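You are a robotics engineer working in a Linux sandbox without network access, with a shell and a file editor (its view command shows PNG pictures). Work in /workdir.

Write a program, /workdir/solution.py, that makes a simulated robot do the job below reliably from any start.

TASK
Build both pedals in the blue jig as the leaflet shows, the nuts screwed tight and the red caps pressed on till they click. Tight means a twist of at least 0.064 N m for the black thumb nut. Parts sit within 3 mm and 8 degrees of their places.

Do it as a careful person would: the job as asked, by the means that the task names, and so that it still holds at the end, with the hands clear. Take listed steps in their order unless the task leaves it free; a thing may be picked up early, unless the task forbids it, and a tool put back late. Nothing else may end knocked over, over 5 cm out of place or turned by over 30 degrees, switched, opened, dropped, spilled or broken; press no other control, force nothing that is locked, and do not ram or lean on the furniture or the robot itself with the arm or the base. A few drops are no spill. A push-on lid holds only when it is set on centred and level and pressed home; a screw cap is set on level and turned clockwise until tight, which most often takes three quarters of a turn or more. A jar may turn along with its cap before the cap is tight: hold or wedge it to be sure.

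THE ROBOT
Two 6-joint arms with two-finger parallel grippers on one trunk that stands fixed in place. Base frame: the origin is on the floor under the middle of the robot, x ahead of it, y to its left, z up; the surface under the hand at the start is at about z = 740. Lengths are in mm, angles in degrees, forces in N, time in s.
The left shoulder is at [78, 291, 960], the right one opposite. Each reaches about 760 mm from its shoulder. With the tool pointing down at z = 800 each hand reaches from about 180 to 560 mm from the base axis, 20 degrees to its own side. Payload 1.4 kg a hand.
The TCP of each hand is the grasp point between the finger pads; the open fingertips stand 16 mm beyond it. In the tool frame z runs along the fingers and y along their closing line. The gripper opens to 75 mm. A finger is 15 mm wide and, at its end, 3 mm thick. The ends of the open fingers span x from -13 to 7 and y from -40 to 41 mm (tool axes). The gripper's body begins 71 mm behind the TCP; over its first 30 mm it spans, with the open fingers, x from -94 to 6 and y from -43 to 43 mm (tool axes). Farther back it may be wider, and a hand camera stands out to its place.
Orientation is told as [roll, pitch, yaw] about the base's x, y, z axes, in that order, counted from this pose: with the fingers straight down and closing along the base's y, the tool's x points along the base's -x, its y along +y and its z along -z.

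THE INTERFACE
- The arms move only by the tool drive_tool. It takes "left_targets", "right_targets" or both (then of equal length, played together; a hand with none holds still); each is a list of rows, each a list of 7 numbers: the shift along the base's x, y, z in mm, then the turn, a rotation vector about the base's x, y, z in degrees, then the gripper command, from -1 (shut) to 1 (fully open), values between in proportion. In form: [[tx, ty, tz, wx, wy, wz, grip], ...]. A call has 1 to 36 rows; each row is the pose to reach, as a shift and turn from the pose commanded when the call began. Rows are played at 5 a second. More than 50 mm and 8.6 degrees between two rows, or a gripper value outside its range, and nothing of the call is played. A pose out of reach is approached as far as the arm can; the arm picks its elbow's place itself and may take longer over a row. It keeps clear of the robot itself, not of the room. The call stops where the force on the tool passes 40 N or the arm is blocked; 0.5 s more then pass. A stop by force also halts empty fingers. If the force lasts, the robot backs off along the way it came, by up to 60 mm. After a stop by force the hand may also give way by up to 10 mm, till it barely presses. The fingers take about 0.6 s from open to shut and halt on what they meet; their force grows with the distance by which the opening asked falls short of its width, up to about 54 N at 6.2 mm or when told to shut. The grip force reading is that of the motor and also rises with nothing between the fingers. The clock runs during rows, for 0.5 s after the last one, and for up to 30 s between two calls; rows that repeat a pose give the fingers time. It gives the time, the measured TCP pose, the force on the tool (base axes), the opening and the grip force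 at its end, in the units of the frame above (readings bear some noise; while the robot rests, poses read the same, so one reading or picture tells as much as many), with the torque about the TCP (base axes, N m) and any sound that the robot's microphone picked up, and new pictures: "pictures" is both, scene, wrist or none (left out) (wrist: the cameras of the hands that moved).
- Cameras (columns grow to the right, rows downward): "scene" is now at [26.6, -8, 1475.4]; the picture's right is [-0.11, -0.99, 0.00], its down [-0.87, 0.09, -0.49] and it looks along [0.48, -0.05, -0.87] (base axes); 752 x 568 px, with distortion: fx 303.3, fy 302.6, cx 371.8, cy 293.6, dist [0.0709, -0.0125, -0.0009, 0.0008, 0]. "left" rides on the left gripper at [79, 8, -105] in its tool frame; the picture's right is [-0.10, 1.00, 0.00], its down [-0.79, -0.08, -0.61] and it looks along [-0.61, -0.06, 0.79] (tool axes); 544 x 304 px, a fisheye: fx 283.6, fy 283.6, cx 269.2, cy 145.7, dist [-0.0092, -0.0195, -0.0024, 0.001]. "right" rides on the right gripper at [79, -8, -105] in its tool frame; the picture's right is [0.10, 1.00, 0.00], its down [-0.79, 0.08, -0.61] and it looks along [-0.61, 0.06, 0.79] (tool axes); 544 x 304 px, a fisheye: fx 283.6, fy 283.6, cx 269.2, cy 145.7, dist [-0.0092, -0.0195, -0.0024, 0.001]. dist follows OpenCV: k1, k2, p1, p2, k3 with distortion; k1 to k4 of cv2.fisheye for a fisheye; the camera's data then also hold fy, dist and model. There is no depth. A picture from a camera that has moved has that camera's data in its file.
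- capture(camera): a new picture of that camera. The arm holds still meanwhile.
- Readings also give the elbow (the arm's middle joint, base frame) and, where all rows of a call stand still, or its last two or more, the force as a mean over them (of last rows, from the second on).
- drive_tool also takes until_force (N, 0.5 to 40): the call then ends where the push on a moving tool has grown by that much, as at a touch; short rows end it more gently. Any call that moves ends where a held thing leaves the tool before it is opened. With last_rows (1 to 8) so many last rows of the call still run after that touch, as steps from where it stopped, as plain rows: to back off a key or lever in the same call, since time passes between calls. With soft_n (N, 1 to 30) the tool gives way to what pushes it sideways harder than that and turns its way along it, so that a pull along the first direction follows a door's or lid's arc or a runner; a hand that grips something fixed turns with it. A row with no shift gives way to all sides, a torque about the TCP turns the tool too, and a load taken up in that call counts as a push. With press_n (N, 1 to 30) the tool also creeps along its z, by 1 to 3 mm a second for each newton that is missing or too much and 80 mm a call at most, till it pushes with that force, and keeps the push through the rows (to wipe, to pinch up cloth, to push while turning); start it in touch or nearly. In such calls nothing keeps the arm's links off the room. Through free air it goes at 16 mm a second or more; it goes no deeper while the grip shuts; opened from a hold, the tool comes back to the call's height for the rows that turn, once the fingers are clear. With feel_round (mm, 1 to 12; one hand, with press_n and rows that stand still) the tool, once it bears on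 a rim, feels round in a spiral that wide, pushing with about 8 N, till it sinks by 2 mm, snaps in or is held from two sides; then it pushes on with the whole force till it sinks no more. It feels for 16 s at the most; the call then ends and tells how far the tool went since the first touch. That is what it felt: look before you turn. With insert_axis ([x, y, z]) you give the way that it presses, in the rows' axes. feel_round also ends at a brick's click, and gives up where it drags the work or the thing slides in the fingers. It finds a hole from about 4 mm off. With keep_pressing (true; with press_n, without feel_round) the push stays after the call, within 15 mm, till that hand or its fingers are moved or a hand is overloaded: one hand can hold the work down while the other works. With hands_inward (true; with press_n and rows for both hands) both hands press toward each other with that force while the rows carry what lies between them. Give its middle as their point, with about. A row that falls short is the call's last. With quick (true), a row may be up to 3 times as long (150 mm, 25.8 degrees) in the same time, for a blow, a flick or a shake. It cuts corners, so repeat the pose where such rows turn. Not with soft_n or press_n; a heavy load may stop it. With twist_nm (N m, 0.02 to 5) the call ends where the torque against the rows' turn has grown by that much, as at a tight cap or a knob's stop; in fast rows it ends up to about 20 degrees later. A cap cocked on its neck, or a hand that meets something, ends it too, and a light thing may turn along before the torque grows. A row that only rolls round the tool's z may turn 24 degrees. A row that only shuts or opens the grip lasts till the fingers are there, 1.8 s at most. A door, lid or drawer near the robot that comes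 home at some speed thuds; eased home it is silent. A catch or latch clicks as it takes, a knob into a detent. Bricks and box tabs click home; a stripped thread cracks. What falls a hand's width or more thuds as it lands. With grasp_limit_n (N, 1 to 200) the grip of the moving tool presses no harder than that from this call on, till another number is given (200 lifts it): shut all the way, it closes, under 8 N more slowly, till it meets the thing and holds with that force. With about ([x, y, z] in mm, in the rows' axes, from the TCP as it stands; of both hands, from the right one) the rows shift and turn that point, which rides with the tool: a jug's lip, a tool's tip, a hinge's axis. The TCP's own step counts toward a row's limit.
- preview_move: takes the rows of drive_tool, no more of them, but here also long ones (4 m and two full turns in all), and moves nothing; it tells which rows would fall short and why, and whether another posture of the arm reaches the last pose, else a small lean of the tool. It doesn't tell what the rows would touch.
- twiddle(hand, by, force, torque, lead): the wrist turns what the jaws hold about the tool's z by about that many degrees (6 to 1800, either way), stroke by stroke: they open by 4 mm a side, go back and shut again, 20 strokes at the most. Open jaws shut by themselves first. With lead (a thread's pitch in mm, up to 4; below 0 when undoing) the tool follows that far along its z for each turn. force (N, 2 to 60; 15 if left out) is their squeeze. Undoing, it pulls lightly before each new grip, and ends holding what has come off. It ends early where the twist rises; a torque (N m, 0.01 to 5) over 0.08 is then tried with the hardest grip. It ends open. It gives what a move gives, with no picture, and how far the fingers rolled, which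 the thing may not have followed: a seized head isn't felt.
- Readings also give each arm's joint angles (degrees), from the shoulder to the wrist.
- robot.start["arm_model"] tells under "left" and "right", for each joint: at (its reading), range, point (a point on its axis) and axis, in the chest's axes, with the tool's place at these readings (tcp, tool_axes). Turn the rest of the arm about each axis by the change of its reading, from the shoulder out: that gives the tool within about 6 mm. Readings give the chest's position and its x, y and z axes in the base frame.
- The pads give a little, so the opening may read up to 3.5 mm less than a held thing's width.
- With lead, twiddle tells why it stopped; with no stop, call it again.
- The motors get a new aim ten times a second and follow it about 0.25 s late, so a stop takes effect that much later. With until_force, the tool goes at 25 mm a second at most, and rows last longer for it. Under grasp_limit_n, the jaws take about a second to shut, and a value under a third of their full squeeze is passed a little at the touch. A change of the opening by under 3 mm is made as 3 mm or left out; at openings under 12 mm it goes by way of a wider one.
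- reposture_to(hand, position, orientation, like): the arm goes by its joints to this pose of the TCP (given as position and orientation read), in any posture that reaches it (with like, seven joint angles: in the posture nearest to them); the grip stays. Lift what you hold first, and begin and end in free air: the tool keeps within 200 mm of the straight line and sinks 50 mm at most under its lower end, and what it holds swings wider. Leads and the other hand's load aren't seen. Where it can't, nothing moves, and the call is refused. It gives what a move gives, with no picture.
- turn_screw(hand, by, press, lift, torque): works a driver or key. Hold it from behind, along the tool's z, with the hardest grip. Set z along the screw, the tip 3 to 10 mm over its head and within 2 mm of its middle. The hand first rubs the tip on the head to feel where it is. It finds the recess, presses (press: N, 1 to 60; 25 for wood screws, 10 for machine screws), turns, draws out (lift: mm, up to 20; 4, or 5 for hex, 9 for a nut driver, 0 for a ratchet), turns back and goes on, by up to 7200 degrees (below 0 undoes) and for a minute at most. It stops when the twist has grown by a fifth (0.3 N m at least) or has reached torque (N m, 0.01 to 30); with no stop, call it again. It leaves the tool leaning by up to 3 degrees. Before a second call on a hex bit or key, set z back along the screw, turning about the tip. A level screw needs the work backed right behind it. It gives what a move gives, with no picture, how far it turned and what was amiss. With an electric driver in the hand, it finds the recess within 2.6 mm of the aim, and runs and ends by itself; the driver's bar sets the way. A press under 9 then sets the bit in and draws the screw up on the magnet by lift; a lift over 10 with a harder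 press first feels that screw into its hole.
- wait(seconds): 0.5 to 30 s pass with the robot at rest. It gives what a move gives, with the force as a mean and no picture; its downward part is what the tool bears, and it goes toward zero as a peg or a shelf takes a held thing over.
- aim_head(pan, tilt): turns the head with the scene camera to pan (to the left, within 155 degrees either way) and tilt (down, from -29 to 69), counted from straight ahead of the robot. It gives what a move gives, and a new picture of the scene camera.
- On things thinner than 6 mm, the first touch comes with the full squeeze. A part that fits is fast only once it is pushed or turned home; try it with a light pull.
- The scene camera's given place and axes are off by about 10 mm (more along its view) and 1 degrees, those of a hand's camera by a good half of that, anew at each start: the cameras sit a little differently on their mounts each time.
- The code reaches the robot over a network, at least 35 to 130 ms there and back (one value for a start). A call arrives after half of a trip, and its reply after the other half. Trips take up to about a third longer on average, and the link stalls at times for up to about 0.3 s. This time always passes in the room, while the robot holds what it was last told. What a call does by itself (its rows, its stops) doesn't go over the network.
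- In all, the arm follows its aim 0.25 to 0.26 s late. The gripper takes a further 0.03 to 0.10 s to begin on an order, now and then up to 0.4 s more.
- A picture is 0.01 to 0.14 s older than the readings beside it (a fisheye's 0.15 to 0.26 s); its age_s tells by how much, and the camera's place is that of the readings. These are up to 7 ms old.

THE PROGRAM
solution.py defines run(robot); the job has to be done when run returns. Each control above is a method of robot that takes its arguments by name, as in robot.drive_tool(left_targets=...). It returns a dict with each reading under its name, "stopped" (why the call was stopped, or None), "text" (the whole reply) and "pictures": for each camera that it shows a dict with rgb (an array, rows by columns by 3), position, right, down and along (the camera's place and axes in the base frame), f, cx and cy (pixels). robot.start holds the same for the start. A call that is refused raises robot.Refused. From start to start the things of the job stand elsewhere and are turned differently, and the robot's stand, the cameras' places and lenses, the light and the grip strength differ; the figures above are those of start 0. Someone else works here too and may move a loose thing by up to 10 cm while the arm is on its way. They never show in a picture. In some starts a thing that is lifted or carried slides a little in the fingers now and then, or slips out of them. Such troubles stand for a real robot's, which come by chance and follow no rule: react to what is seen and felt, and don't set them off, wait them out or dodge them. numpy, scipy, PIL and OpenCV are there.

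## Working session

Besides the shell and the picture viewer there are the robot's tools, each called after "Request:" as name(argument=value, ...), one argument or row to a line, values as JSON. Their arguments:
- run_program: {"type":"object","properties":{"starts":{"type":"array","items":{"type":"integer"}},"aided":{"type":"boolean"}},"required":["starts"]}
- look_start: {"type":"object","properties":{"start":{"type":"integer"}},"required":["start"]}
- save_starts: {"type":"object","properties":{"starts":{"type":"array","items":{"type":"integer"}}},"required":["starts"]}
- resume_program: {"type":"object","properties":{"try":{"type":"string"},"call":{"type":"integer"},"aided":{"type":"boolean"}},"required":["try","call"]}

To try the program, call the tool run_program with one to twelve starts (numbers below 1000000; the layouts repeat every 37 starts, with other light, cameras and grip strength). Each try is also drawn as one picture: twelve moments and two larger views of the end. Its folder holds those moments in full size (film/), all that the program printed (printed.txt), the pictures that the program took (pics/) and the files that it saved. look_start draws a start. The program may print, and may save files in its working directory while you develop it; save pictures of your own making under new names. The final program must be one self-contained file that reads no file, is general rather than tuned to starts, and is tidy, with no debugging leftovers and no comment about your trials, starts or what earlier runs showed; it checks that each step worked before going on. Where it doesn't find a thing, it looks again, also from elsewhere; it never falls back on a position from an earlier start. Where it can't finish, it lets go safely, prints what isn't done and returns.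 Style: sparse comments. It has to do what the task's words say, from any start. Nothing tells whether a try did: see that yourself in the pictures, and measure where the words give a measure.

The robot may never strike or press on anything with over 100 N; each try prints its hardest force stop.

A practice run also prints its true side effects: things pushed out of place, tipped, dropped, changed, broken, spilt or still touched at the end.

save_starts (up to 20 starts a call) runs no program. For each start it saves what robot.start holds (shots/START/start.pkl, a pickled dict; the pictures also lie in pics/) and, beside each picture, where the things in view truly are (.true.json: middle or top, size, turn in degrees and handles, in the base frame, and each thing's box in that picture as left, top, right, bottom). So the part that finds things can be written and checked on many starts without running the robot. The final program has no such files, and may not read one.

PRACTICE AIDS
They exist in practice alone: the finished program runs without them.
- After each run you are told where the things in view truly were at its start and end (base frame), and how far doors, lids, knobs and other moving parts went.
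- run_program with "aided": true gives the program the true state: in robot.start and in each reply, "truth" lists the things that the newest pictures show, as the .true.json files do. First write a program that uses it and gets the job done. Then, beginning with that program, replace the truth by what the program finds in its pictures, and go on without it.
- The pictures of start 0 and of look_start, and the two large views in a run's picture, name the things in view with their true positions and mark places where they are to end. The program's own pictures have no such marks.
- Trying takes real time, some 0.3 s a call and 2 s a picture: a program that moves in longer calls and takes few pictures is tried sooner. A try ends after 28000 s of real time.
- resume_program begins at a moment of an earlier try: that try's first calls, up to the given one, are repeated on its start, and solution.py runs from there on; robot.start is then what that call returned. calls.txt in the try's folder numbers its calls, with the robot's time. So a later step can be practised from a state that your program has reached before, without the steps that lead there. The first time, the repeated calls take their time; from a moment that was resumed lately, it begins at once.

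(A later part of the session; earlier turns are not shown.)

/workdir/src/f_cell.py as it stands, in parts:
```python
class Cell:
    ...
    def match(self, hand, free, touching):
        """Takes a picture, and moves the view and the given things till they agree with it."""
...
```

Request:
run_program(
  starts=[178,179,183,157,165,172,151,153],
)

```text
start 178: the program ran to its end; ended at 1350 s after 682 calls; force stops 0; side effects: none; picture: runs/029_start178/film.png
truly, at the start (base frame, mm): pedal spindle middle [535.0, 205.0, 814.0], turned -90.0 degrees; green shaft seal middle [432.0, 80.0, 764.0], turned -90.0 degrees; large pedal bearing middle [432.0, -30.0, 765.0], turned -90.0 degrees; pedal body middle [582.0, 139.0, 793.0], turned -143.0 degrees; small pedal bearing middle [432.0, 135.0, 765.0], turned -90.0 degrees; brass bush middle [432.0, 25.0, 766.0], turned -90.0 degrees; amber reflector middle [520.0, 90.0, 782.0], turned -90.0 degrees; amber reflector middle [520.0, 145.0, 782.0], turned -90.0 degrees; pedal spindle middle [535.0, -355.0, 814.0], turned -90.0 degrees; green shaft seal middle [432.0, -230.0, 764.0], turned -90.0 degrees; large pedal bearing middle [432.0, -120.0, 765.0], turned -90.0 degrees; pedal body middle [627.0, -245.0, 792.0], turned -177.0 degrees; small pedal bearing middle [432.0, -285.0, 765.0], turned -90.0 degrees; brass bush middle [432.0, -175.0, 766.0], turned -90.0 degrees; amber reflector middle [520.0, -240.0, 782.0], turned -90.0 degrees; amber reflector middle [520.0, -295.0, 782.0], turned -90.0 degrees
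truly, at the end (base frame, mm): pedal body middle [583.0, -10.0, 820.0], turned -90.0 degrees; amber reflector middle [583.0, -48.0, 824.0], turned -90.0 degrees; amber reflector middle [583.0, 27.0, 824.0], turned -90.0 degrees; pedal body middle [583.0, -138.0, 820.0], turned -90.0 degrees; amber reflector middle [582.0, -101.0, 824.0], turned -90.0 degrees; amber reflector middle [583.0, -175.0, 824.0], turned -90.0 degrees; red dust cap middle [583.0, -10.0, 870.0], turned -149.0 degrees; red dust cap middle [583.0, -138.0, 870.0], turned 25.0 degrees; folded red jersey middle [505.0, -574.0, 771.0], turned -89.0 degrees; folded red jersey middle [515.0, -570.0, 750.0], turned -91.0 degrees
Both pedals are built.

start 179: the program ran to its end; ended at 1583 s after 805 calls; force stops 0; side effects: none; picture: runs/029_start179/film.png
truly, at the start (base frame, mm): pedal spindle middle [535.0, 205.0, 814.0], turned -90.0 degrees; green shaft seal middle [432.0, 80.0, 764.0], turned -90.0 degrees; large pedal bearing middle [432.0, -30.0, 765.0], turned -90.0 degrees; pedal body middle [620.0, 235.0, 792.0], turned 115.0 degrees; small pedal bearing middle [432.0, 135.0, 765.0], turned -90.0 degrees; brass bush middle [432.0, 25.0, 766.0], turned -90.0 degrees; amber reflector middle [520.0, 90.0, 782.0], turned -90.0 degrees; amber reflector middle [520.0, 145.0, 782.0], turned -90.0 degrees; pedal spindle middle [535.0, -355.0, 814.0], turned -90.0 degrees; green shaft seal middle [432.0, -230.0, 764.0], turned -90.0 degrees; large pedal bearing middle [432.0, -120.0, 765.0], turned -90.0 degrees; pedal body middle [615.0, -362.0, 792.0], turned -58.0 degrees; small pedal bearing middle [432.0, -285.0, 765.0], turned -90.0 degrees; brass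 bush middle [432.0, -175.0, 766.0], turned -90.0 degrees; amber reflector middle [520.0, -240.0, 782.0], turned -90.0 degrees; amber reflector middle [520.0, -295.0, 782.0], turned -90.0 degrees
truly, at the end (base frame, mm): pedal spindle middle [582.0, -11.0, 816.0], turned -151.0 degrees; green shaft seal middle [582.0, -11.0, 778.0], turned -110.0 degrees; pedal body middle [582.0, -11.0, 820.0], turned 90.0 degrees; amber reflector middle [583.0, -48.0, 825.0], turned -90.0 degrees; amber reflector middle [672.0, 34.0, 750.0], turned 0.0 degrees; pedal spindle middle [582.0, -139.0, 816.0], turned -92.0 degrees; green shaft seal middle [582.0, -139.0, 778.0], turned -106.0 degrees; pedal body middle [582.0, -139.0, 820.0], turned -90.0 degrees; amber reflector middle [582.0, -102.0, 824.0], turned -89.0 degrees; amber reflector middle [583.0, -176.0, 824.0], turned -89.0 degrees; red dust cap middle [583.0, -11.0, 870.0], turned 149.0 degrees; red dust cap middle [582.0, -139.0, 870.0], turned 45.0 degrees; folded red jersey middle [505.0, -574.0, 771.0], turned -89.0 degrees; folded red jersey middle [515.0, -570.0, 750.0], turned -91.0 degrees; new bearing middle [638.0, 413.0, 762.0], turned -90.0 degrees
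Trying again: the cap did not reach its seat
Trying again: the reflector did not reach its seat
Trying again: there is no way to carry the reflector
Trying again: there is no way to carry the reflector
Trying again: there is no way to carry the reflector
Trying again: there is no way to carry the reflector
Giving up: there is no way to carry the reflector
Stopped: a step failed 6 times
Not fitted: reflector

start 183: the program ran to its end; ended at 1536 s after 713 calls; force stops 0; side effects: none; picture: runs/029_start183/film.png
truly, at the start (base frame, mm): pedal spindle middle [485.0, 355.0, 814.0], turned -90.0 degrees; green shaft seal middle [382.0, 230.0, 764.0], turned -90.0 degrees; large pedal bearing middle [382.0, 120.0, 765.0], turned -90.0 degrees; pedal body middle [593.0, 299.0, 792.0], turned -101.0 degrees; small pedal bearing middle [382.0, 285.0, 765.0], turned -90.0 degrees; brass bush middle [382.0, 175.0, 766.0], turned -90.0 degrees; amber reflector middle [470.0, 240.0, 782.0], turned -90.0 degrees; amber reflector middle [470.0, 295.0, 782.0], turned -90.0 degrees; pedal spindle middle [485.0, -205.0, 814.0], turned -90.0 degrees; green shaft seal middle [382.0, -80.0, 764.0], turned -90.0 degrees; large pedal bearing middle [382.0, 30.0, 765.0], turned -90.0 degrees; pedal body middle [529.0, -129.0, 792.0], turned 47.0 degrees; small pedal bearing middle [382.0, -135.0, 765.0], turned -90.0 degrees; brass bush middle [382.0, -25.0, 766.0], turned -90.0 degrees; amber reflector middle [470.0, -90.0, 782.0], turned -90.0 degrees; amber reflector middle [470.0, -145.0, 782.0], turned -90.0 degrees
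truly, at the end (base frame, mm): green shaft seal middle [533.0, 139.0, 778.0], turned 44.0 degrees; pedal body middle [533.0, 139.0, 820.0], turned -89.0 degrees; amber reflector middle [533.0, 102.0, 824.0], turned -89.0 degrees; amber reflector middle [533.0, 176.0, 824.0], turned -90.0 degrees; pedal spindle middle [532.0, 11.0, 816.0], turned -92.0 degrees; green shaft seal middle [533.0, 11.0, 778.0], turned -78.0 degrees; pedal body middle [532.0, 11.0, 820.0], turned 90.0 degrees; amber reflector middle [532.0, 48.0, 824.0], turned -90.0 degrees; amber reflector middle [533.0, -26.0, 824.0], turned -89.0 degrees; red dust cap middle [533.0, 139.0, 870.0], turned -172.0 degrees; red dust cap middle [532.0, 11.0, 870.0], turned -45.0 degrees; folded red jersey middle [455.0, -425.0, 771.0], turned -89.0 degrees; folded red jersey middle [465.0, -420.0, 750.0], turned -91.0 degrees; new bearing middle [588.0, 563.0, 762.0], turned -90.0 degrees
Both pedals are built.

start 157: the program ran to its end; ended at 1476 s after 732 calls; force stops 0; side effects: none; picture: runs/029_start157/film.png
truly, at the start (base frame, mm): pedal spindle middle [485.0, 305.0, 814.0], turned -90.0 degrees; green shaft seal middle [382.0, 180.0, 764.0], turned -90.0 degrees; large pedal bearing middle [382.0, 70.0, 765.0], turned -90.0 degrees; pedal body middle [647.0, 215.0, 756.0], turned -128.0 degrees; small pedal bearing middle [382.0, 235.0, 765.0], turned -90.0 degrees; brass bush middle [382.0, 125.0, 766.0], turned -90.0 degrees; amber reflector middle [470.0, 190.0, 782.0], turned -90.0 degrees; amber reflector middle [470.0, 245.0, 782.0], turned -90.0 degrees; pedal spindle middle [485.0, -255.0, 814.0], turned -90.0 degrees; green shaft seal middle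 [382.0, -130.0, 764.0], turned -90.0 degrees; large pedal bearing middle [382.0, -20.0, 765.0], turned -90.0 degrees; pedal body middle [556.0, -227.0, 792.0], turned 14.0 degrees; small pedal bearing middle [382.0, -185.0, 765.0], turned -90.0 degrees; brass bush middle [382.0, -75.0, 766.0], turned -90.0 degrees; amber reflector middle [470.0, -140.0, 782.0], turned -90.0 degrees; amber reflector middle [470.0, -195.0, 782.0], turned -90.0 degrees
truly, at the end (base frame, mm): pedal body middle [533.0, 89.0, 820.0], turned -91.0 degrees; amber reflector middle [532.0, 52.0, 824.0], turned -91.0 degrees; amber reflector middle [533.0, 126.0, 824.0], turned -90.0 degrees; pedal spindle middle [532.0, -39.0, 816.0], turned -92.0 degrees; green shaft seal middle [532.0, -39.0, 778.0], turned -109.0 degrees; pedal body middle [532.0, -39.0, 820.0], turned 90.0 degrees; amber reflector middle [533.0, -2.0, 824.0], turned -89.0 degrees; amber reflector middle [532.0, -76.0, 824.0], turned -90.0 degrees; red dust cap middle [533.0, 89.0, 870.0], turned -86.0 degrees; red dust cap middle [532.0, -39.0, 870.0], turned 88.0 degrees; folded red jersey middle [455.0, -475.0, 771.0], turned -89.0 degrees; folded red jersey middle [465.0, -471.0, 750.0], turned -91.0 degrees; new bearing middle [588.0, 513.0, 762.0], turned -90.0 degrees
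Both pedals are built.

start 165: the program ran to its end; ended at 1475 s after 687 calls; force stops 0; side effects: none; picture: runs/029_start165/film.png
truly, at the start (base frame, mm): pedal spindle middle [385.0, 205.0, 814.0], turned -90.0 degrees; green shaft seal middle [282.0, 80.0, 764.0], turned -90.0 degrees; large pedal bearing middle [282.0, -30.0, 765.0], turned -90.0 degrees; pedal body middle [457.0, 190.0, 792.0], turned 41.0 degrees; small pedal bearing middle [282.0, 135.0, 765.0], turned -90.0 degrees; brass bush middle [282.0, 25.0, 766.0], turned -90.0 degrees; amber reflector middle [370.0, 90.0, 782.0], turned -90.0 degrees; amber reflector middle [370.0, 145.0, 782.0], turned -90.0 degrees; pedal spindle middle [385.0, -355.0, 814.0], turned -90.0 degrees; green shaft seal middle [282.0, -230.0, 764.0], turned -90.0 degrees; large pedal bearing middle [282.0, -120.0, 765.0], turned -90.0 degrees; pedal body middle [552.0, -247.0, 756.0], turned 125.0 degrees; small pedal bearing middle [282.0, -285.0, 765.0], turned -90.0 degrees; brass bush middle [282.0, -175.0, 766.0], turned -90.0 degrees; amber reflector middle [370.0, -240.0, 782.0], turned -90.0 degrees; amber reflector middle [370.0, -295.0, 782.0], turned -90.0 degrees
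truly, at the end (base frame, mm): pedal body middle [432.0, -11.0, 820.0], turned -91.0 degrees; amber reflector middle [432.0, -48.0, 824.0], turned -92.0 degrees; amber reflector middle [433.0, 27.0, 824.0], turned -91.0 degrees; green shaft seal middle [432.0, -139.0, 778.0], turned -17.0 degrees; pedal body middle [432.0, -139.0, 820.0], turned 90.0 degrees; amber reflector middle [432.0, -102.0, 824.0], turned -90.0 degrees; amber reflector middle [432.0, -176.0, 824.0], turned -90.0 degrees; red dust cap middle [432.0, -11.0, 870.0], turned 5.0 degrees; red dust cap middle [432.0, -139.0, 870.0], turned 1.0 degrees; folded red jersey middle [355.0, -575.0, 771.0], turned -89.0 degrees; folded red jersey middle [365.0, -571.0, 750.0], turned -91.0 degrees; new bearing middle [488.0, 413.0, 762.0], turned -90.0 degrees; scrap tin middle [575.0, 375.0, 754.0], turned -90.0 degrees; pedal parts board middle [370.0, -75.0, 755.0], turned -90.0 degrees; pedal jig middle [432.0, -75.0, 773.0], turned -90.0 degrees; yellow cloth middle [637.0, -484.0, 760.0], its own corners [[664.0, -609.0, 741.0], [631.0, -478.0, 741.0], [518.0, -388.0, 741.0], [736.0, -462.0, 741.0]], 31% lying open
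Trying again: the body is not where it was
Both pedals are built.

start 172: the program ran to its end; ended at 1430 s after 738 calls; force stops 0; side effects: none; picture: runs/029_start172/film.png
truly, at the start (base frame, mm): pedal spindle middle [485.0, 305.0, 814.0], turned -90.0 degrees; green shaft seal middle [382.0, 180.0, 764.0], turned -90.0 degrees; large pedal bearing middle [382.0, 70.0, 765.0], turned -90.0 degrees; pedal body middle [623.0, 252.0, 783.0], turned -170.0 degrees; small pedal bearing middle [382.0, 235.0, 765.0], turned -90.0 degrees; brass bush middle [382.0, 125.0, 766.0], turned -90.0 degrees; amber reflector middle [470.0, 190.0, 782.0], turned -90.0 degrees; amber reflector middle [470.0, 245.0, 782.0], turned -90.0 degrees; pedal spindle middle [485.0, -255.0, 814.0], turned -90.0 degrees; green shaft seal middle [382.0, -130.0, 764.0], turned -90.0 degrees; large pedal bearing middle [382.0, -20.0, 765.0], turned -90.0 degrees; pedal body middle [569.0, -232.0, 793.0], turned 120.0 degrees; small pedal bearing middle [382.0, -185.0, 765.0], turned -90.0 degrees; brass bush middle [382.0, -75.0, 766.0], turned -90.0 degrees; amber reflector middle [470.0, -140.0, 782.0], turned -90.0 degrees; amber reflector middle [470.0, -195.0, 782.0], turned -90.0 degrees
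truly, at the end (base frame, mm): pedal body middle [533.0, 89.0, 820.0], turned 90.0 degrees; amber reflector middle [533.0, 52.0, 825.0], turned -90.0 degrees; amber reflector middle [533.0, 126.0, 824.0], turned -89.0 degrees; pedal spindle middle [533.0, -39.0, 816.0], turned -92.0 degrees; green shaft seal middle [533.0, -39.0, 778.0], turned -104.0 degrees; pedal body middle [533.0, -39.0, 820.0], turned 90.0 degrees; amber reflector middle [532.0, -2.0, 824.0], turned -90.0 degrees; amber reflector middle [532.0, -76.0, 824.0], turned -90.0 degrees; red dust cap middle [533.0, 90.0, 870.0], turned -114.0 degrees; red dust cap middle [533.0, -39.0, 870.0], turned -104.0 degrees; folded red jersey middle [455.0, -475.0, 771.0], turned -89.0 degrees; folded red jersey middle [465.0, -470.0, 750.0], turned -91.0 degrees; new bearing middle [588.0, 513.0, 762.0], turned -90.0 degrees
Trying again: the reflector did not reach its seat
Trying again: the fingers did not get the reflector
Both pedals are built.

start 151: the program ran to its end; ended at 1640 s after 830 calls; force stops 0; side effects: none; picture: runs/029_start151/film.png
truly, at the start (base frame, mm): pedal spindle middle [485.0, 255.0, 814.0], turned -90.0 degrees; green shaft seal middle [382.0, 130.0, 764.0], turned -90.0 degrees; large pedal bearing middle [382.0, 20.0, 765.0], turned -90.0 degrees; pedal body middle [646.0, 9.0, 753.0], turned -92.0 degrees; small pedal bearing middle [382.0, 185.0, 765.0], turned -90.0 degrees; brass bush middle [382.0, 75.0, 766.0], turned -90.0 degrees; amber reflector middle [470.0, 140.0, 782.0], turned -90.0 degrees; amber reflector middle [470.0, 195.0, 782.0], turned -90.0 degrees; pedal spindle middle [485.0, -305.0, 814.0], turned -90.0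 degrees; green shaft seal middle [382.0, -180.0, 764.0], turned -90.0 degrees; large pedal bearing middle [382.0, -70.0, 765.0], turned -90.0 degrees; pedal body middle [314.0, -67.0, 780.0], turned -106.0 degrees; small pedal bearing middle [382.0, -235.0, 765.0], turned -90.0 degrees; brass bush middle [382.0, -125.0, 766.0], turned -90.0 degrees; amber reflector middle [470.0, -190.0, 782.0], turned -90.0 degrees; amber reflector middle [470.0, -245.0, 782.0], turned -90.0 degrees
truly, at the end (base frame, mm): green shaft seal middle [532.0, 39.0, 778.0], turned -168.0 degrees; pedal body middle [532.0, 39.0, 820.0], turned -89.0 degrees; amber reflector middle [533.0, 2.0, 824.0], turned -89.0 degrees; amber reflector middle [532.0, 77.0, 824.0], turned -88.0 degrees; pedal spindle middle [532.0, -89.0, 816.0], turned -93.0 degrees; green shaft seal middle [532.0, -89.0, 778.0], turned -108.0 degrees; pedal body middle [532.0, -89.0, 820.0], turned -91.0 degrees; amber reflector middle [533.0, -52.0, 824.0], turned -91.0 degrees; amber reflector middle [532.0, -126.0, 824.0], turned -91.0 degrees; red dust cap middle [532.0, 39.0, 870.0], turned -43.0 degrees; red dust cap middle [532.0, -89.0, 870.0], turned -62.0 degrees; folded red jersey middle [455.0, -525.0, 771.0], turned -89.0 degrees; folded red jersey middle [465.0, -521.0, 750.0], turned -91.0 degrees; new bearing middle [588.0, 463.0, 762.0], turned -90.0 degrees
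Both pedals are built.

start 153: the program ran to its end; ended at 1278 s after 604 calls; force stops 0; side effects: none; picture: runs/029_start153/film.png
truly, at the start (base frame, mm): pedal spindle middle [385.0, 205.0, 814.0], turned -90.0 degrees; green shaft seal middle [282.0, 80.0, 764.0], turned -90.0 degrees; large pedal bearing middle [282.0, -30.0, 765.0], turned -90.0 degrees; pedal body middle [444.0, 199.0, 792.0], turned -126.0 degrees; small pedal bearing middle [282.0, 135.0, 765.0], turned -90.0 degrees; brass bush middle [282.0, 25.0, 766.0], turned -90.0 degrees; amber reflector middle [370.0, 90.0, 782.0], turned -90.0 degrees; amber reflector middle [370.0, 145.0, 782.0], turned -90.0 degrees; pedal spindle middle [385.0, -355.0, 814.0], turned -90.0 degrees; green shaft seal middle [282.0, -230.0, 764.0], turned -90.0 degrees; large pedal bearing middle [282.0, -120.0, 765.0], turned -90.0 degrees; pedal body middle [522.0, -105.0, 780.0], turned -85.0 degrees; small pedal bearing middle [282.0, -285.0, 765.0], turned -90.0 degrees; brass bush middle [282.0, -175.0, 766.0], turned -90.0 degrees; amber reflector middle [370.0, -240.0, 782.0], turned -90.0 degrees; amber reflector middle [370.0, -295.0, 782.0], turned -90.0 degrees
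truly, at the end (base frame, mm): pedal body middle [433.0, -11.0, 820.0], turned 90.0 degrees; amber reflector middle [433.0, -48.0, 824.0], turned -91.0 degrees; amber reflector middle [433.0, 27.0, 824.0], turned -91.0 degrees; green shaft seal middle [432.0, -139.0, 778.0], turned -16.0 degrees; pedal body middle [432.0, -139.0, 820.0], turned -89.0 degrees; amber reflector middle [432.0, -102.0, 824.0], turned -90.0 degrees; amber reflector middle [433.0, -176.0, 824.0], turned -89.0 degrees; red dust cap middle [433.0, -11.0, 870.0], turned -102.0 degrees; red dust cap middle [432.0, -139.0, 870.0], turned 84.0 degrees; folded red jersey middle [355.0, -575.0, 771.0], turned -89.0 degrees; folded red jersey middle [365.0, -571.0, 750.0], turned -91.0 degrees; new bearing middle [488.0, 413.0, 762.0], turned -90.0 degrees; scrap tin middle [575.0, 375.0, 754.0], turned -90.0 degrees; pedal parts board middle [370.0, -75.0, 755.0], turned -90.0 degrees; pedal jig middle [432.0, -75.0, 773.0], turned -90.0 degrees; yellow cloth middle [637.0, -484.0, 760.0], its own corners [[664.0, -609.0, 741.0], [631.0, -478.0, 741.0], [518.0, -388.0, 741.0], [736.0, -462.0, 741.0]], 31% lying open
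Both pedals are built.
```

```bash
cd /workdir; grep -n TROUBLE runs/029_*/log.txt | cut -c1-140; for d in runs/029_*; do echo $d $(grep -c again $d/log.txt) $(grep -c SLID $d/log.txt); done; n=$(grep -n "TROUBLE the reflector did not" runs/029_start179/log.txt | head -1 | cut -d: -f1); sed -n "$((n-45)),$((n+12))p" runs/029_start179/log.txt | cut -c1-190
```

```text
runs/029_start165/log.txt:161:TROUBLE the body is not where it was (c171 t388 r468)
runs/029_start172/log.txt:542:TROUBLE the reflector did not reach its seat (c681 t1340 r2043)
runs/029_start172/log.txt:553:TROUBLE the fingers did not get the reflector (c693 t1364 r2076)
runs/029_start179/log.txt:447:TROUBLE the cap did not reach its seat (c597 t1224 r1998)
runs/029_start179/log.txt:623:TROUBLE the reflector did not reach its seat (c787 t1540 r2455)
runs/029_start179/log.txt:626:TROUBLE there is no way to carry the reflector (c787 t1540 r2456)
runs/029_start179/log.txt:633:TROUBLE there is no way to carry the reflector (c792 t1556 r2469)
runs/029_start179/log.txt:640:TROUBLE there is no way to carry the reflector (c796 t1563 r2477)
runs/029_start179/log.txt:647:TROUBLE there is no way to carry the reflector (c800 t1570 r2486)
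runs/029_start179/log.txt:654:TROUBLE there is no way to carry the reflector (c804 t1576 r2495)
runs/029_start151 7 0
runs/029_start153 3 0
runs/029_start157 3 0
runs/029_start165 7 0
runs/029_start172 6 2
runs/029_start178 3 0
runs/029_start179 3 0
runs/029_start183 2 1
  shut gap 6.2 F[1.0 -0.3 -0.7] lag[-0.1 -0.5 0.7]
  #220 c742 l 788 0.90 e[-0.2 0.2 -0.5][0.0 0.1 -0.0] | reflector 80 0.79 d[1.0 0.1 -2.3][0.1 1.9 0.2]
  #221 c745 l 499 0.82 e[0.0 0.5 -0.3][-0.0 0.0 0.1] | reflector 82 0.87 d[-0.6 0.1 0.5][0.1 -1.1 0.2] | body 135 0.72 d[-0.0 -0.1 0.0][-0.2 0.1 0.2]
    miss -1.1 0.2 0.4 [0.7 -1.0 -0.7] gap 6.2 F[0.7 -0.3 1.9] lag[-0.6 0.1 0.6]
  #222 c747 l 520 0.73 e[-1.4 -0.4 -0.5][-0.1 -0.3 0.6] | reflector 81 0.79 d[2.5 -0.0 -2.8][0.0 3.6 -0.0]
  edge 52 at 50.1 [-0.9 -0.7] gap 6.2 F[0.6 0.2 2.6] lag[0.8 0.3 4.1]
  #223 c750 l 461 0.82 e[0.4 1.4 -1.1][0.1 0.0 0.1] | reflector 82 0.81 d[-0.6 -0.0 0.7][-0.0 -0.8 -0.0] | body 127 0.66 d[0.1 -0.0 0.0][0.1 0.2 -0.2]
    miss -1.1 0.7 -2.1 [0.2 -0.6 0.1] gap 6.2 F[5.5 -2.4 0.3] lag[-0.8 -0.2 -1.0]
  #224 c752 l 410 0.87 e[0.2 -0.0 0.7][-0.0 -0.1 -0.1] | reflector 82 0.84 d[0.6 0.0 -0.7][0.0 0.8 0.0] | body 88 0.73 d[0.1 0.1 -0.0][0.1 0.2 -0.2]
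    miss -0.3 -0.1 3.0 [0.1 0.2 0.1] gap 6.2 F[-4.8 3.4 -1.3] lag[0.2 0.3 1.9]
  #225 c754 l 456 0.83 e[-0.2 0.2 -1.1][-0.1 0.1 -0.1] | reflector 80 0.80 d[-0.3 -0.1 0.4][0.0 -0.5 -0.1] | body 124 0.69 d[-0.1 -0.0 0.0][-0.1 -0.2 0.1]
    miss -0.3 0.4 -2.4 [0.2 -0.0 0.1] gap 6.2 F[3.7 -2.0 -1.0] lag[-0.8 -0.2 -1.3]
  #226 c756 l 405 0.85 e[0.4 0.3 0.3][-0.0 -0.1 -0.0] | reflector 81 0.84 d[0.4 0.0 -0.5][-0.0 0.6 0.1] | body 89 0.73 d[0.0 -0.0 -0.0][-0.0 0.1 -0.2]
    miss 0.6 -0.0 2.5 [0.1 0.2 0.2] gap 6.2 F[4.1 -2.6 1.0] lag[0.4 -0.6 2.0]
  #227 c758 l 465 0.59 e[0.6 -1.0 -1.6][-0.5 -0.2 0.4] | reflector 76 0.83 d[-0.5 0.0 0.7][-0.1 -0.7 0.0]
  edge 52 at 49.2 [1.9 1.5] gap 6.2 F[2.3 -0.4 3.6] lag[1.8 0.3 4.7]
  lowered [27.1 -0.8 41.4] gap 6.5 F[-2.8 3.5 14.8] lag[23.9 -0.1 32.5]
  #228 c761 l 683 0.55 e[0.3 1.3 0.2][0.1 -0.2 0.5]
    missing? reflector [150.3 100.8 42.1] 37 0.00 1
  in seat reflector [-0.0 0.0 0.0] 0.35 94 False
  #229 c764 l 556 0.84 e[-0.2 -0.9 1.1][-0.1 -0.1 0.1]
  in seat reflector [-0.0 0.0 0.0] 0.35 70 False
  #230 c766 l 831 0.89 e[0.5 0.8 -0.4][-0.0 -0.1 0.0]
  in seat reflector [-0.0 0.0 0.0] 0.35 51 False
  #231 c768 l 943 0.91 e[-0.2 -0.4 -0.0][0.2 0.0 -0.3]
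  in seat reflector [-0.0 0.0 0.0] 0.35 14 False
  #232 c770 l 561 0.81 e[0.7 1.3 -0.0][-0.1 0.1 0.3]
  hunt reflector [('0.32', '[335.0 -298.0]'), ('0.32', '[305.0 -250.0]'), ('0.22', '[217.0 134.0]')]
  #233 c772 l 982 0.85 e[-0.2 -0.6 -0.4][0.2 -0.2 -0.1]
  inspect reflector [150.4 100.9 30.0] -> [167.3 55.0 23.7] [-0.2 1.0 0.2] merit 0.34 (0.30 0.40 0.06) lead 0.50
  #234 c775 r 645 0.85 e[0.4 0.1 0.2][-0.0 -0.0 0.0]
  inspect reflector [162.8 83.6 30.9] -> [164.8 59.6 20.0] [0.0 0.0 1.0] merit 0.00 (0.00 0.00 0.00) lead 0.00
  #235 c777 r 357 0.77 e[-0.3 -1.0 -0.1][0.0 -0.0 -0.1]
  inspect reflector [335.0 -298.0 -2.0] -> [293.1 -319.6 1.2] [0.7 0.6 0.4] merit 0.14 (0.13 0.39 0.11) lead 0.20
  #236 c779 r 395 0.67 e[-0.1 2.6 -0.6][0.1 -0.0 0.3]
  inspect reflector [313.3 -301.5 13.6] -> [281.6 -305.0 1.1] [0.5 -0.9 0.0] merit 0.22 (0.08 0.45 0.06) lead 0.25
  #237 c781 r 445 0.82 e[-0.9 -1.1 -1.0][-0.0 0.1 -0.3]
  inspect reflector [296.9 -330.6 2.5] -> [275.8 -295.4 3.4] [0.5 -0.8 -0.0] merit 0.22 (0.05 0.45 0.05) lead 0.29
  #238 c783 r 547 0.79 e[1.0 2.9 0.7][0.0 -0.1 0.3]
  inspect reflector [305.0 -250.0 -2.0] -> [360.6 -298.6 8.0] [-0.9 0.4 0.2] merit 0.43 (0.20 0.51 0.03) lead 0.31
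  #239 c785 r 34 1.03 e[-0.6 1.3 -0.2][-0.1 0.1 0.3]
  inspect reflector [333.5 -288.0 14.6] -> [278.6 -321.9 -1.4] [0.8 0.5 0.3] merit 0.01 (0.06 0.30 0.11) lead 0.02
  #240 c787 r 791 0.90 e[-0.3 1.0 0.3][0.0 -0.1 0.1]
  inspect reflector [217.0 134.0 -2.0] -> [269.8 106.6 -9.2] [-1.0 -0.2 0.0] merit 0.57 (0.71 0.58 0.04) lead 9.57
  raised: the reflector did not reach its seat
TROUBLE the reflector did not reach its seat (c787 t1540 r2455)
route reflector  inf  (c787 t1540 r2456)
  raised: there is no way to carry the reflector
TROUBLE there is no way to carry the reflector (c787 t1540 r2456)
  #241 c790 l 604 0.80 e[-0.5 -0.9 -0.0][-0.0 0.0 -0.0]
  hunt reflector [('0.20', '[217.0 130.0]'), ('0.17', '[377.0 282.0]'), ('0.15', '[375.0 -268.0]')]
  #242 c792 l 763 0.84 e[0.3 -0.3 -1.5][0.0 -0.0 -0.1]
  inspect reflector [240.6 100.6 -2.0] -> [211.5 110.8 3.8] [1.0 -0.1 -0.2] merit 1.17 (0.77 0.87 0.05) lead 0.83
route reflector  inf  (c792 t1556 r2469)
  raised: there is no way to carry the reflector
TROUBLE there is no way to carry the reflector (c792 t1556 r2469)
  #243 c794 l 577 0.80 e[-0.2 0.9 0.1][0.0 0.1 0.2]
  hunt reflector [('0.21', '[217.0 130.0]'), ('0.17', '[375.0 284.0]'), ('0.15', '[283.0 -250.0]')]
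```

```bash
cd /workdir; cat > t50.py <<'E'
import re,glob,numpy as np,collections
D=collections.defaultdict(list)
for d in sorted(glob.glob('/workdir/runs/02[579]_*')+glob.glob('/workdir/runs/03*')):
    if not glob.glob(d+'/log.txt'): continue
    kind=None
    for l in open(d+'/log.txt'):
        m=re.match(r'pick ([a-z ]+) \[',l)
        if m: kind=m.group(1)
        m=re.match(r'  edge (\d+) at (\S+) \[(\S+) (\S+)\].*lag\[\S+ \S+ (\S+)\]',l)
        if m: D[kind,int(m.group(1))].append(int(m.group(1))-float(m.group(2)))
        m=re.match(r'  lowered \[(\S+) (\S+) (\S+)\].*F\[(.*?)\] lag\[\S+ \S+ (\S+)\]',l)
        if m and float(m.group(5))>6: print(d[-12:],kind,l.strip())
for k,v in D.items():
    print(k,len(v),' '.join('%d'%n for n in np.histogram(np.clip(v,-2.9,9.9),np.arange(-3,10.1,1))[0]))
print(list(range(-3,10)))
E
python3 t50.py; n=$(grep -n "TROUBLE the reflector did not" runs/029_start172/log.txt | head -1 | cut -d: -f1); sed -n "$((n-30)),$((n+30))p" runs/029_start172/log.txt | cut -c1-190
```

```text
/025_start39 large bearing lowered [5.4 -3.4 14.0] gap 20.3 F[0.3 0.1 1.8] lag[4.3 -4.0 6.5]
/025_start40 small bearing lowered [7.1 -2.6 19.8] gap 16.3 F[1.7 -1.3 7.4] lag[6.7 -3.1 7.7]
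027_start113 reflector lowered [3.6 1.1 19.7] gap 6.1 F[-3.9 1.7 10.7] lag[2.5 -0.1 11.3]
029_start172 reflector lowered [-1.5 5.0 26.7] gap 6.3 F[-4.4 2.6 27.5] lag[-1.9 5.4 17.8]
029_start179 reflector lowered [27.1 -0.8 41.4] gap 6.5 F[-2.8 3.5 14.8] lag[23.9 -0.1 32.5]
('spindle', 16) 48 0 0 0 0 0 0 0 6 29 10 3 0 0
('spindle', 11) 48 0 0 0 0 0 0 0 11 23 12 2 0 0
('spindle', 5) 48 0 0 0 0 0 0 1 14 33 0 0 0 0
('seal', 100) 48 0 0 0 0 0 0 0 7 27 11 3 0 0
('large bearing', 96) 48 0 0 0 0 0 0 2 6 15 14 8 3 0
('body', 96) 47 0 0 0 0 0 0 0 1 6 22 11 4 3
('body', 89) 47 0 0 0 0 0 0 0 0 14 11 16 6 0
('body', 10) 58 0 0 5 7 0 4 25 12 4 1 0 0 0
('body', 7) 51 0 1 3 1 0 0 1 17 18 10 0 0 0
('small bearing', 22) 45 0 0 0 0 1 0 3 16 14 9 2 0 0
('bush', 16) 40 0 0 0 0 0 0 2 9 15 10 3 1 0
('nut', 8) 51 11 0 0 0 19 15 6 0 0 0 0 0 0
('cap', 23) 39 0 0 0 0 0 0 4 7 12 9 3 4 0
('cap', 7) 42 3 0 0 0 0 1 26 8 3 0 0 0 1
('reflector', 52) 75 0 0 0 0 2 2 2 22 25 17 5 0 0
[-3, -2, -1, 0, 1, 2, 3, 4, 5, 6, 7, 8, 9]
    miss -0.3 -0.5 1.3 [-0.1 -0.3 0.1] gap 5.9 F[-2.7 -1.4 -0.7] lag[0.1 -0.6 1.0]
  edge 52 at 45.7 [0.9 -0.8] gap 5.9 F[3.7 1.9 0.7] lag[0.5 0.0 -0.7]
  lowered [1.4 -0.5 10.5] gap 5.9 F[0.2 -0.2 1.1] lag[0.6 0.2 1.5]
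  #201 c655 r 995 0.82 e[-0.4 0.2 -1.2][-0.1 -0.1 0.1]
  in seat reflector [0.2 0.2 -0.4] 0.82 23 True
== checkpoint (c656 t1311 r1993) {'drive_tool': 1505, 'aim_head': 3, 'capture': 270, 'wait': 4}
route reflector r(0,35)(0,35) g[0.0 53.0] d10 to[149.8 -27.1] 3.2  (c656 t1311 r1993)
pick reflector [88.0 -165.0 0.0] r(0,35)(0,35) g[0.0 53.0] d10 to[149.8 -27.1] (c656 t1311 r1993)
  #202 c658 r 986 0.84 e[0.7 -2.3 -0.0][-0.0 0.1 -0.3] | reflector 49 0.92 d[-0.1 0.0 -0.0][-0.0 -0.3 -0.2]
  #203 c660 r 971 0.80 e[-0.1 0.2 0.2][0.0 0.1 0.1] | reflector 50 0.86 d[0.0 0.2 0.1][0.2 0.3 -0.4]
    miss -0.1 1.5 0.5 [0.0 -0.1 0.6] gap 16.2 F[-0.4 0.1 1.5] lag[-0.2 1.0 0.4]
  #204 c662 r 971 0.80 e[-0.4 1.2 -0.0][-0.1 0.1 0.2] | reflector 50 0.80 d[-0.0 -0.1 -0.0][-0.2 -0.1 0.1]
    miss -0.3 1.2 -0.2 [0.2 0.1 0.4] gap 16.2 F[-1.6 0.0 -0.1] lag[-0.3 -0.1 -0.1]
  #205 c664 r 971 0.81 e[-0.1 0.0 -0.1][-0.1 0.0 -0.0] | reflector 50 0.75 d[0.0 -0.1 0.0][-0.2 0.1 0.2]
    miss -0.3 0.5 -0.1 [0.4 0.1 0.0] gap 16.2 F[-1.6 0.2 0.2] lag[-0.2 0.2 0.1]
  shut gap 5.9 F[2.2 0.7 1.2] lag[1.0 0.5 -0.0]
  #206 c667 r 1003 0.84 e[-0.1 -0.7 -0.8][-0.1 0.0 -0.1] | reflector 57 0.82 d[-0.6 0.1 -0.2][-0.3 -0.2 -0.0]
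  #207 c670 r 724 0.89 e[-0.6 -0.9 -0.3][-0.1 -0.1 -0.0] | reflector 57 0.84 d[0.1 0.2 0.8][0.4 -0.6 0.8] | body 170 0.72 d[-0.2 -0.1 -0.0][-0.1 0.0 0.4]
    miss -1.5 -0.3 -2.0 [-0.1 -0.4 -1.4] gap 5.9 F[3.0 3.0 0.0] lag[-0.9 -0.5 -1.0]
  #208 c672 r 676 0.88 e[-0.5 0.5 0.5][0.1 -0.2 0.1] | reflector 57 0.91 d[0.1 0.0 -0.1][0.0 0.2 0.1] | body 160 0.75 d[-0.0 0.0 -0.0][0.1 -0.0 0.1]
    miss 0.9 0.4 1.3 [-0.1 -0.4 -0.5] gap 5.9 F[-1.1 0.0 0.3] lag[0.7 0.1 0.6]
  #209 c674 r 677 0.91 e[-0.3 0.6 0.1][0.1 -0.1 0.1] | reflector 57 0.93 d[0.0 0.0 0.0][-0.0 0.0 -0.1] | body 159 0.76 d[-0.0 -0.0 0.0][-0.0 0.0 0.1]
    miss 1.1 0.4 1.0 [-0.0 -0.1 -0.1] gap 5.9 F[6.4 4.1 2.7] lag[0.8 0.3 0.9]
  #210 c676 r 684 0.86 e[-0.1 -0.6 -0.4][-0.1 -0.1 0.0] | reflector 53 0.90 d[-0.0 0.0 -0.0][0.0 0.0 0.0] | body 155 0.75 d[0.1 -0.0 0.0][-0.1 0.1 0.1]
    miss 0.5 -0.2 0.2 [-0.1 -0.2 -0.3] gap 5.9 F[0.6 0.6 0.8] lag[0.6 0.6 0.5]
  edge 52 at 47.4 [1.0 -0.2] gap 5.9 F[-1.1 -0.1 1.8] lag[1.2 0.0 1.2]
  lowered [1.0 0.3 10.8] gap 5.9 F[-0.1 0.7 0.2] lag[0.3 1.0 1.9]
  #211 c680 r 1116 0.84 e[-0.5 -0.1 -0.6][-0.1 -0.1 0.1]
  in seat reflector [-1.1 0.0 2.0] 0.44 95 True
  raised: the reflector did not reach its seat
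TROUBLE the reflector did not reach its seat (c681 t1340 r2043)
route reflector l(1,37)(0,35) g[0.0 53.0] d10 to[149.8 -27.1] 5.0  (c681 t1340 r2043)
pick reflector [149.3 -27.1 44.0] l(1,37)(0,35) g[0.0 53.0] d10 to[149.8 -27.1] (c681 t1340 r2043)
  #212 c685 l 764 0.82 e[-0.2 0.5 0.6][0.1 -0.2 0.1] | reflector 26 0.77 d[-0.2 -0.1 -0.5][-0.3 -0.3 -0.5]
  #213 c687 l 1041 0.72 e[-0.9 -0.8 0.2][0.1 -0.3 0.1] | reflector 25 0.09 d[0.2 0.1 0.5][-0.2 0.7 0.3]
    miss 0.0 -1.7 5.1 [0.3 -1.8 -0.1] gap 15.8 F[2.3 -1.6 5.0] lag[1.2 0.9 5.4]
  #214 c689 l 1054 0.65 e[-0.9 -0.8 0.1][0.1 -0.2 0.0] | reflector 25 0.11 d[0.0 0.1 -0.0][-0.5 -0.0 -0.1]
    miss 0.6 -1.5 5.0 [0.5 -1.0 0.1] gap 15.8 F[-5.2 3.3 2.6] lag[0.2 -0.2 5.1]
  #215 c691 l 1070 0.63 e[-0.4 -0.1 0.4][0.2 -0.3 0.1] | reflector 25 0.14 d[-0.0 0.0 -0.0][-0.2 -0.1 -0.1]
    miss 1.3 -1.3 4.8 [0.1 -0.7 0.1] gap 15.8 F[-6.7 3.5 4.6] lag[0.3 -1.5 4.6]
  raised: the fingers did not get the reflector
TROUBLE the fingers did not get the reflector (c693 t1364 r2076)
  #216 c696 l 842 0.88 e[0.8 1.2 -0.6][-0.1 -0.0 0.2]
  in seat reflector [0.2 -0.1 -0.3] 0.49 15 True
== checkpoint (c696 t1368 r2079) {'drive_tool': 1566, 'aim_head': 3, 'capture': 290, 'wait': 4}
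route reflector l(0,30)(0,30) g[0.0 53.0] d10 to[149.8 27.1] 1.9  (c696 t1368 r2079)
pick reflector [88.0 165.0 0.0] l(0,30)(0,30) g[0.0 53.0] d10 to[149.8 27.1] (c696 t1368 r2079)
  #217 c698 l 982 0.86 e[0.0 1.4 0.6][0.0 0.1 0.1] | reflector 50 0.55 d[-0.0 -0.1 -0.0][0.0 -0.2 -0.0]
  #218 c700 l 931 0.87 e[-0.6 -1.1 -0.3][0.0 0.2 -0.2] | reflector 51 0.36 d[0.1 0.1 0.0][0.3 0.2 -0.1]
    miss -0.2 -1.7 -1.9 [-0.5 0.1 -0.1] gap 15.5 F[-0.3 0.0 2.4] lag[0.5 0.4 -1.6]
  #219 c702 l 930 0.87 e[0.0 -0.5 -0.1][-0.0 0.0 -0.1] | reflector 50 0.35 d[-0.0 -0.2 -0.0][-0.2 0.1 -0.3]
    miss 0.5 -1.1 -1.6 [-0.0 0.0 0.3] gap 15.5 F[-1.9 1.0 0.2] lag[0.1 -1.3 -1.6]
  #220 c704 l 930 0.86 e[-0.3 -0.1 -0.0][0.1 0.0 0.0] | reflector 50 0.37 d[-0.0 0.1 -0.0][0.0 -0.0 0.1]
    miss 0.6 -0.9 -1.6 [-0.1 0.1 0.1] gap 15.5 F[-1.7 0.2 -1.1] lag[0.5 -1.0 -1.6]
  shut gap 5.9 F[1.2 0.0 3.2] lag[0.7 0.2 -0.5]
  #221 c707 l 1002 0.87 e[0.0 0.7 -0.1][0.1 0.0 0.1] | reflector 55 0.52 d[0.4 0.1 -0.2][0.5 0.3 1.7]
    SLID [-0.7 0.1 -1.0][0.6 -3.7 0.4] 0.67
  #222 c710 l 785 0.82 e[-0.8 0.0 -0.1][0.0 -0.0 0.1] | reflector 56 0.84 d[-0.2 -0.3 0.2][0.3 -0.3 -0.2] | body 188 0.85 d[-0.0 -0.1 -0.0][0.1 0.2 -0.5]
    miss -1.8 -0.1 -3.5 [-0.2 0.2 0.2] gap 5.9 F[-0.8 0.8 -0.7] lag[-1.1 0.5 -3.7]
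  #223 c712 l 719 0.82 e[-0.2 0.1 0.3][-0.2 -0.1 -0.0] | reflector 62 0.79 d[-0.1 0.0 0.2][-0.1 -0.2 -0.4] | body 168 0.87 d[-0.2 -0.0 -0.0][0.0 0.1 -0.1]
    miss 0.7 -0.0 -0.2 [-0.2 -0.5 0.8] gap 5.9 F[-4.0 2.6 -2.0] lag[0.4 -0.4 -0.4]
```

```bash
cd /workdir; grep -B12 -A4 "lowered \[-1.5 5.0 26.7" runs/029_start172/log.txt | cut -c1-190; echo; grep -B8 -A3 "lowered \[3.6 1.1 19.7" runs/027_start113/log.txt | cut -c1-190; grep -h "in seat reflector" runs/029*/log.txt | cut -c20- | tr '\n' ';'
```

```text
pick reflector [88.0 220.0 0.0] l(0,20)(0,20) g[0.0 53.0] d10 to[149.8 100.9] (c719 t1398 r2135)
  #226 c721 l 786 0.89 e[-0.2 -0.1 0.2][0.0 -0.1 0.1] | reflector 48 0.60 d[-0.0 0.0 -0.0][0.3 -0.3 -0.3]
  #227 c723 l 765 0.91 e[-0.1 -0.7 0.2][0.0 0.0 -0.1] | reflector 48 0.40 d[0.0 -0.1 0.0][-0.2 0.2 0.2]
    miss -0.7 -0.5 0.4 [0.0 -0.1 0.2] gap 16.2 F[-1.1 0.7 1.6] lag[-0.4 0.4 0.4]
  shut gap 5.9 F[-0.8 -1.0 0.1] lag[-1.2 -0.4 -0.8]
  #228 c726 l 763 0.87 e[-0.2 -0.3 -0.4][-0.1 0.0 -0.1] | reflector 51 0.61 d[-1.5 -1.0 0.2][1.8 -1.5 3.3]
    SLID [-0.6 0.1 -1.0][0.4 -2.2 2.1] 0.74
  #229 c729 l 853 0.88 e[-0.9 0.1 -0.2][-0.0 -0.0 0.1] | reflector 53 0.82 d[1.9 0.5 -0.7][-0.6 2.0 0.2] | body 241 0.61 d[0.1 0.2 -0.0][0.1 0.1 -0.1]
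    miss -2.3 -0.9 -0.8 [0.4 2.4 0.1] gap 5.9 F[3.6 -1.3 0.8] lag[-1.6 0.1 -1.0]
  #230 c731 l 818 0.87 e[-0.2 -0.2 -1.3][0.0 -0.0 0.0] | reflector 51 0.74 d[-0.4 0.0 0.1][-0.0 -0.5 -0.0] | body 235 0.62 d[0.0 0.0 -0.0][0.1 -0.1 0.1]
    miss -0.7 0.1 -2.0 [0.1 -0.4 0.1] gap 5.9 F[9.3 -4.6 1.6] lag[-1.0 0.6 -0.9]
  edge 52 at 48.2 [-0.4 1.6] gap 5.9 F[-1.6 0.7 2.4] lag[0.1 1.7 2.0]
  lowered [-1.5 5.0 26.7] gap 6.3 F[-4.4 2.6 27.5] lag[-1.9 5.4 17.8]
  #231 c735 l 882 0.87 e[0.1 1.1 0.8][0.1 -0.3 0.1]
  in seat reflector [-0.1 0.1 -0.3] 0.46 22 True
== checkpoint (c736 t1424 r2182) {'drive_tool': 1636, 'aim_head': 3, 'capture': 309, 'wait': 10}
END [] (c738 t1430 r2185)

    miss -0.7 -0.3 -1.2 [0.0 -3.2 1.8] gap 6.1 F[-8.5 5.5 -1.8] lag[-0.6 -0.4 -0.7]
  #285 c883 l 497 0.93 e[0.3 -0.5 0.2][-0.1 -0.1 -0.0] | reflector 59 0.80 d[2.7 0.2 -1.7][-0.1 2.9 -0.1] | body 126 0.74 d[0.0 -0.0 -0.0][-0.1 0.1 0.1]
    miss 1.5 -0.2 1.7 [-0.3 2.1 0.1] gap 6.1 F[-2.4 1.6 -0.4] lag[0.9 -0.4 1.2]
  #286 c885 l 540 0.88 e[0.2 0.9 -0.4][0.0 -0.0 0.0] | reflector 59 0.79 d[-2.4 -0.2 1.5][-0.1 -2.6 -0.2] | body 145 0.69 d[-0.0 -0.2 0.0][0.1 -0.0 -0.0]
    miss -0.6 0.6 -1.5 [-0.0 -2.0 0.4] gap 6.1 F[3.8 -2.3 0.4] lag[-0.5 -0.2 -1.5]
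  #287 c887 l 526 0.92 e[-0.4 -0.6 0.2][-0.0 -0.0 -0.1] | reflector 60 0.83 d[2.9 0.2 -1.8][0.2 3.1 0.5] | body 134 0.71 d[-0.0 0.1 0.0][-0.1 -0.0 -0.0]
    miss 0.7 -2.1 1.1 [0.1 2.8 -0.7] gap 6.1 F[-6.4 2.8 -1.4] lag[0.0 -1.5 1.0]
  edge 52 at 47.1 [0.2 1.6] gap 6.1 F[4.7 -2.2 3.2] lag[0.4 0.3 1.0]
  lowered [3.6 1.1 19.7] gap 6.1 F[-3.9 1.7 10.7] lag[2.5 -0.1 11.3]
  #288 c891 l 693 0.85 e[-0.3 -0.1 -0.2][-0.0 -0.2 -0.0]
  in seat reflector [0.1 -0.3 -0.9] 0.72 23 True
== checkpoint (c892 t1652 r2463) {'drive_tool': 1813, 'aim_head': 4, 'capture': 413}
 [0.1 0.1 -0.5] 0.80 22 True; [0.3 0.2 0.6] 0.59 24 True; [0.6 -0.0 -0.1] 0.51 23 True; [-0.0 0.2 -0.2] 0.56 22 True; [-0.3 0.1 -0.1] 0.48 23 True; [-0.0 0.1 -0.0] 0.54 23 True; [-0.9 -0.2 0.3] 0.85 20 True; [-0.4 0.2 0.3] 0.68 27 True; [0.0 -0.1 -0.2] 0.67 23 True; [0.1 0.4 0.4] 0.59 23 True; [0.1 -0.0 -0.5] 0.89 21 True; [0.0 -0.1 -0.1] 0.76 26 True; [-0.3 -0.2 0.0] 0.78 21 True; [-0.1 -0.1 0.1] 0.74 28 True; [-0.1 -0.0 -0.4] 0.80 25 True; [-0.5 0.1 0.6] 0.57 26 True; [0.2 0.2 -0.4] 0.82 23 True; [-1.1 0.0 2.0] 0.44 95 True; [0.2 -0.1 -0.3] 0.49 15 True; [1.2 0.7 0.7] 0.57 23 True; [-0.1 0.1 -0.3] 0.46 22 True; [-0.1 -0.3 -0.4] 0.90 20 True; [-0.3 0.1 -0.0] 0.72 22 True; [0.4 0.0 0.2] 0.46 24 True; [0.0 0.0 0.0] 0.35 70 False; [0.4 0.0 -0.1] 0.80 16 True; [-0.1 0.1 0.0] 0.77 25 True; [-0.1 0.2 -0.1] 0.77 24 True; [0.5 -0.1 0.1] 0.64 24 True; [-0.0 0.0 0.0] 0.35 94 False; [-0.0 0.0 0.0] 0.35 70 False; [-0.0 0.0 0.0] 0.35 51 False; [-0.0 0.0 0.0] 0.35 14 False; [0.3 -0.0 0.4] 0.49 23 True; [0.3 -0.2 0.1] 0.41 96 True; [0.3 -0.2 -0.0] 0.49 25 True; [0.2 -0.0 -0.3] 0.67 24 True;
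```

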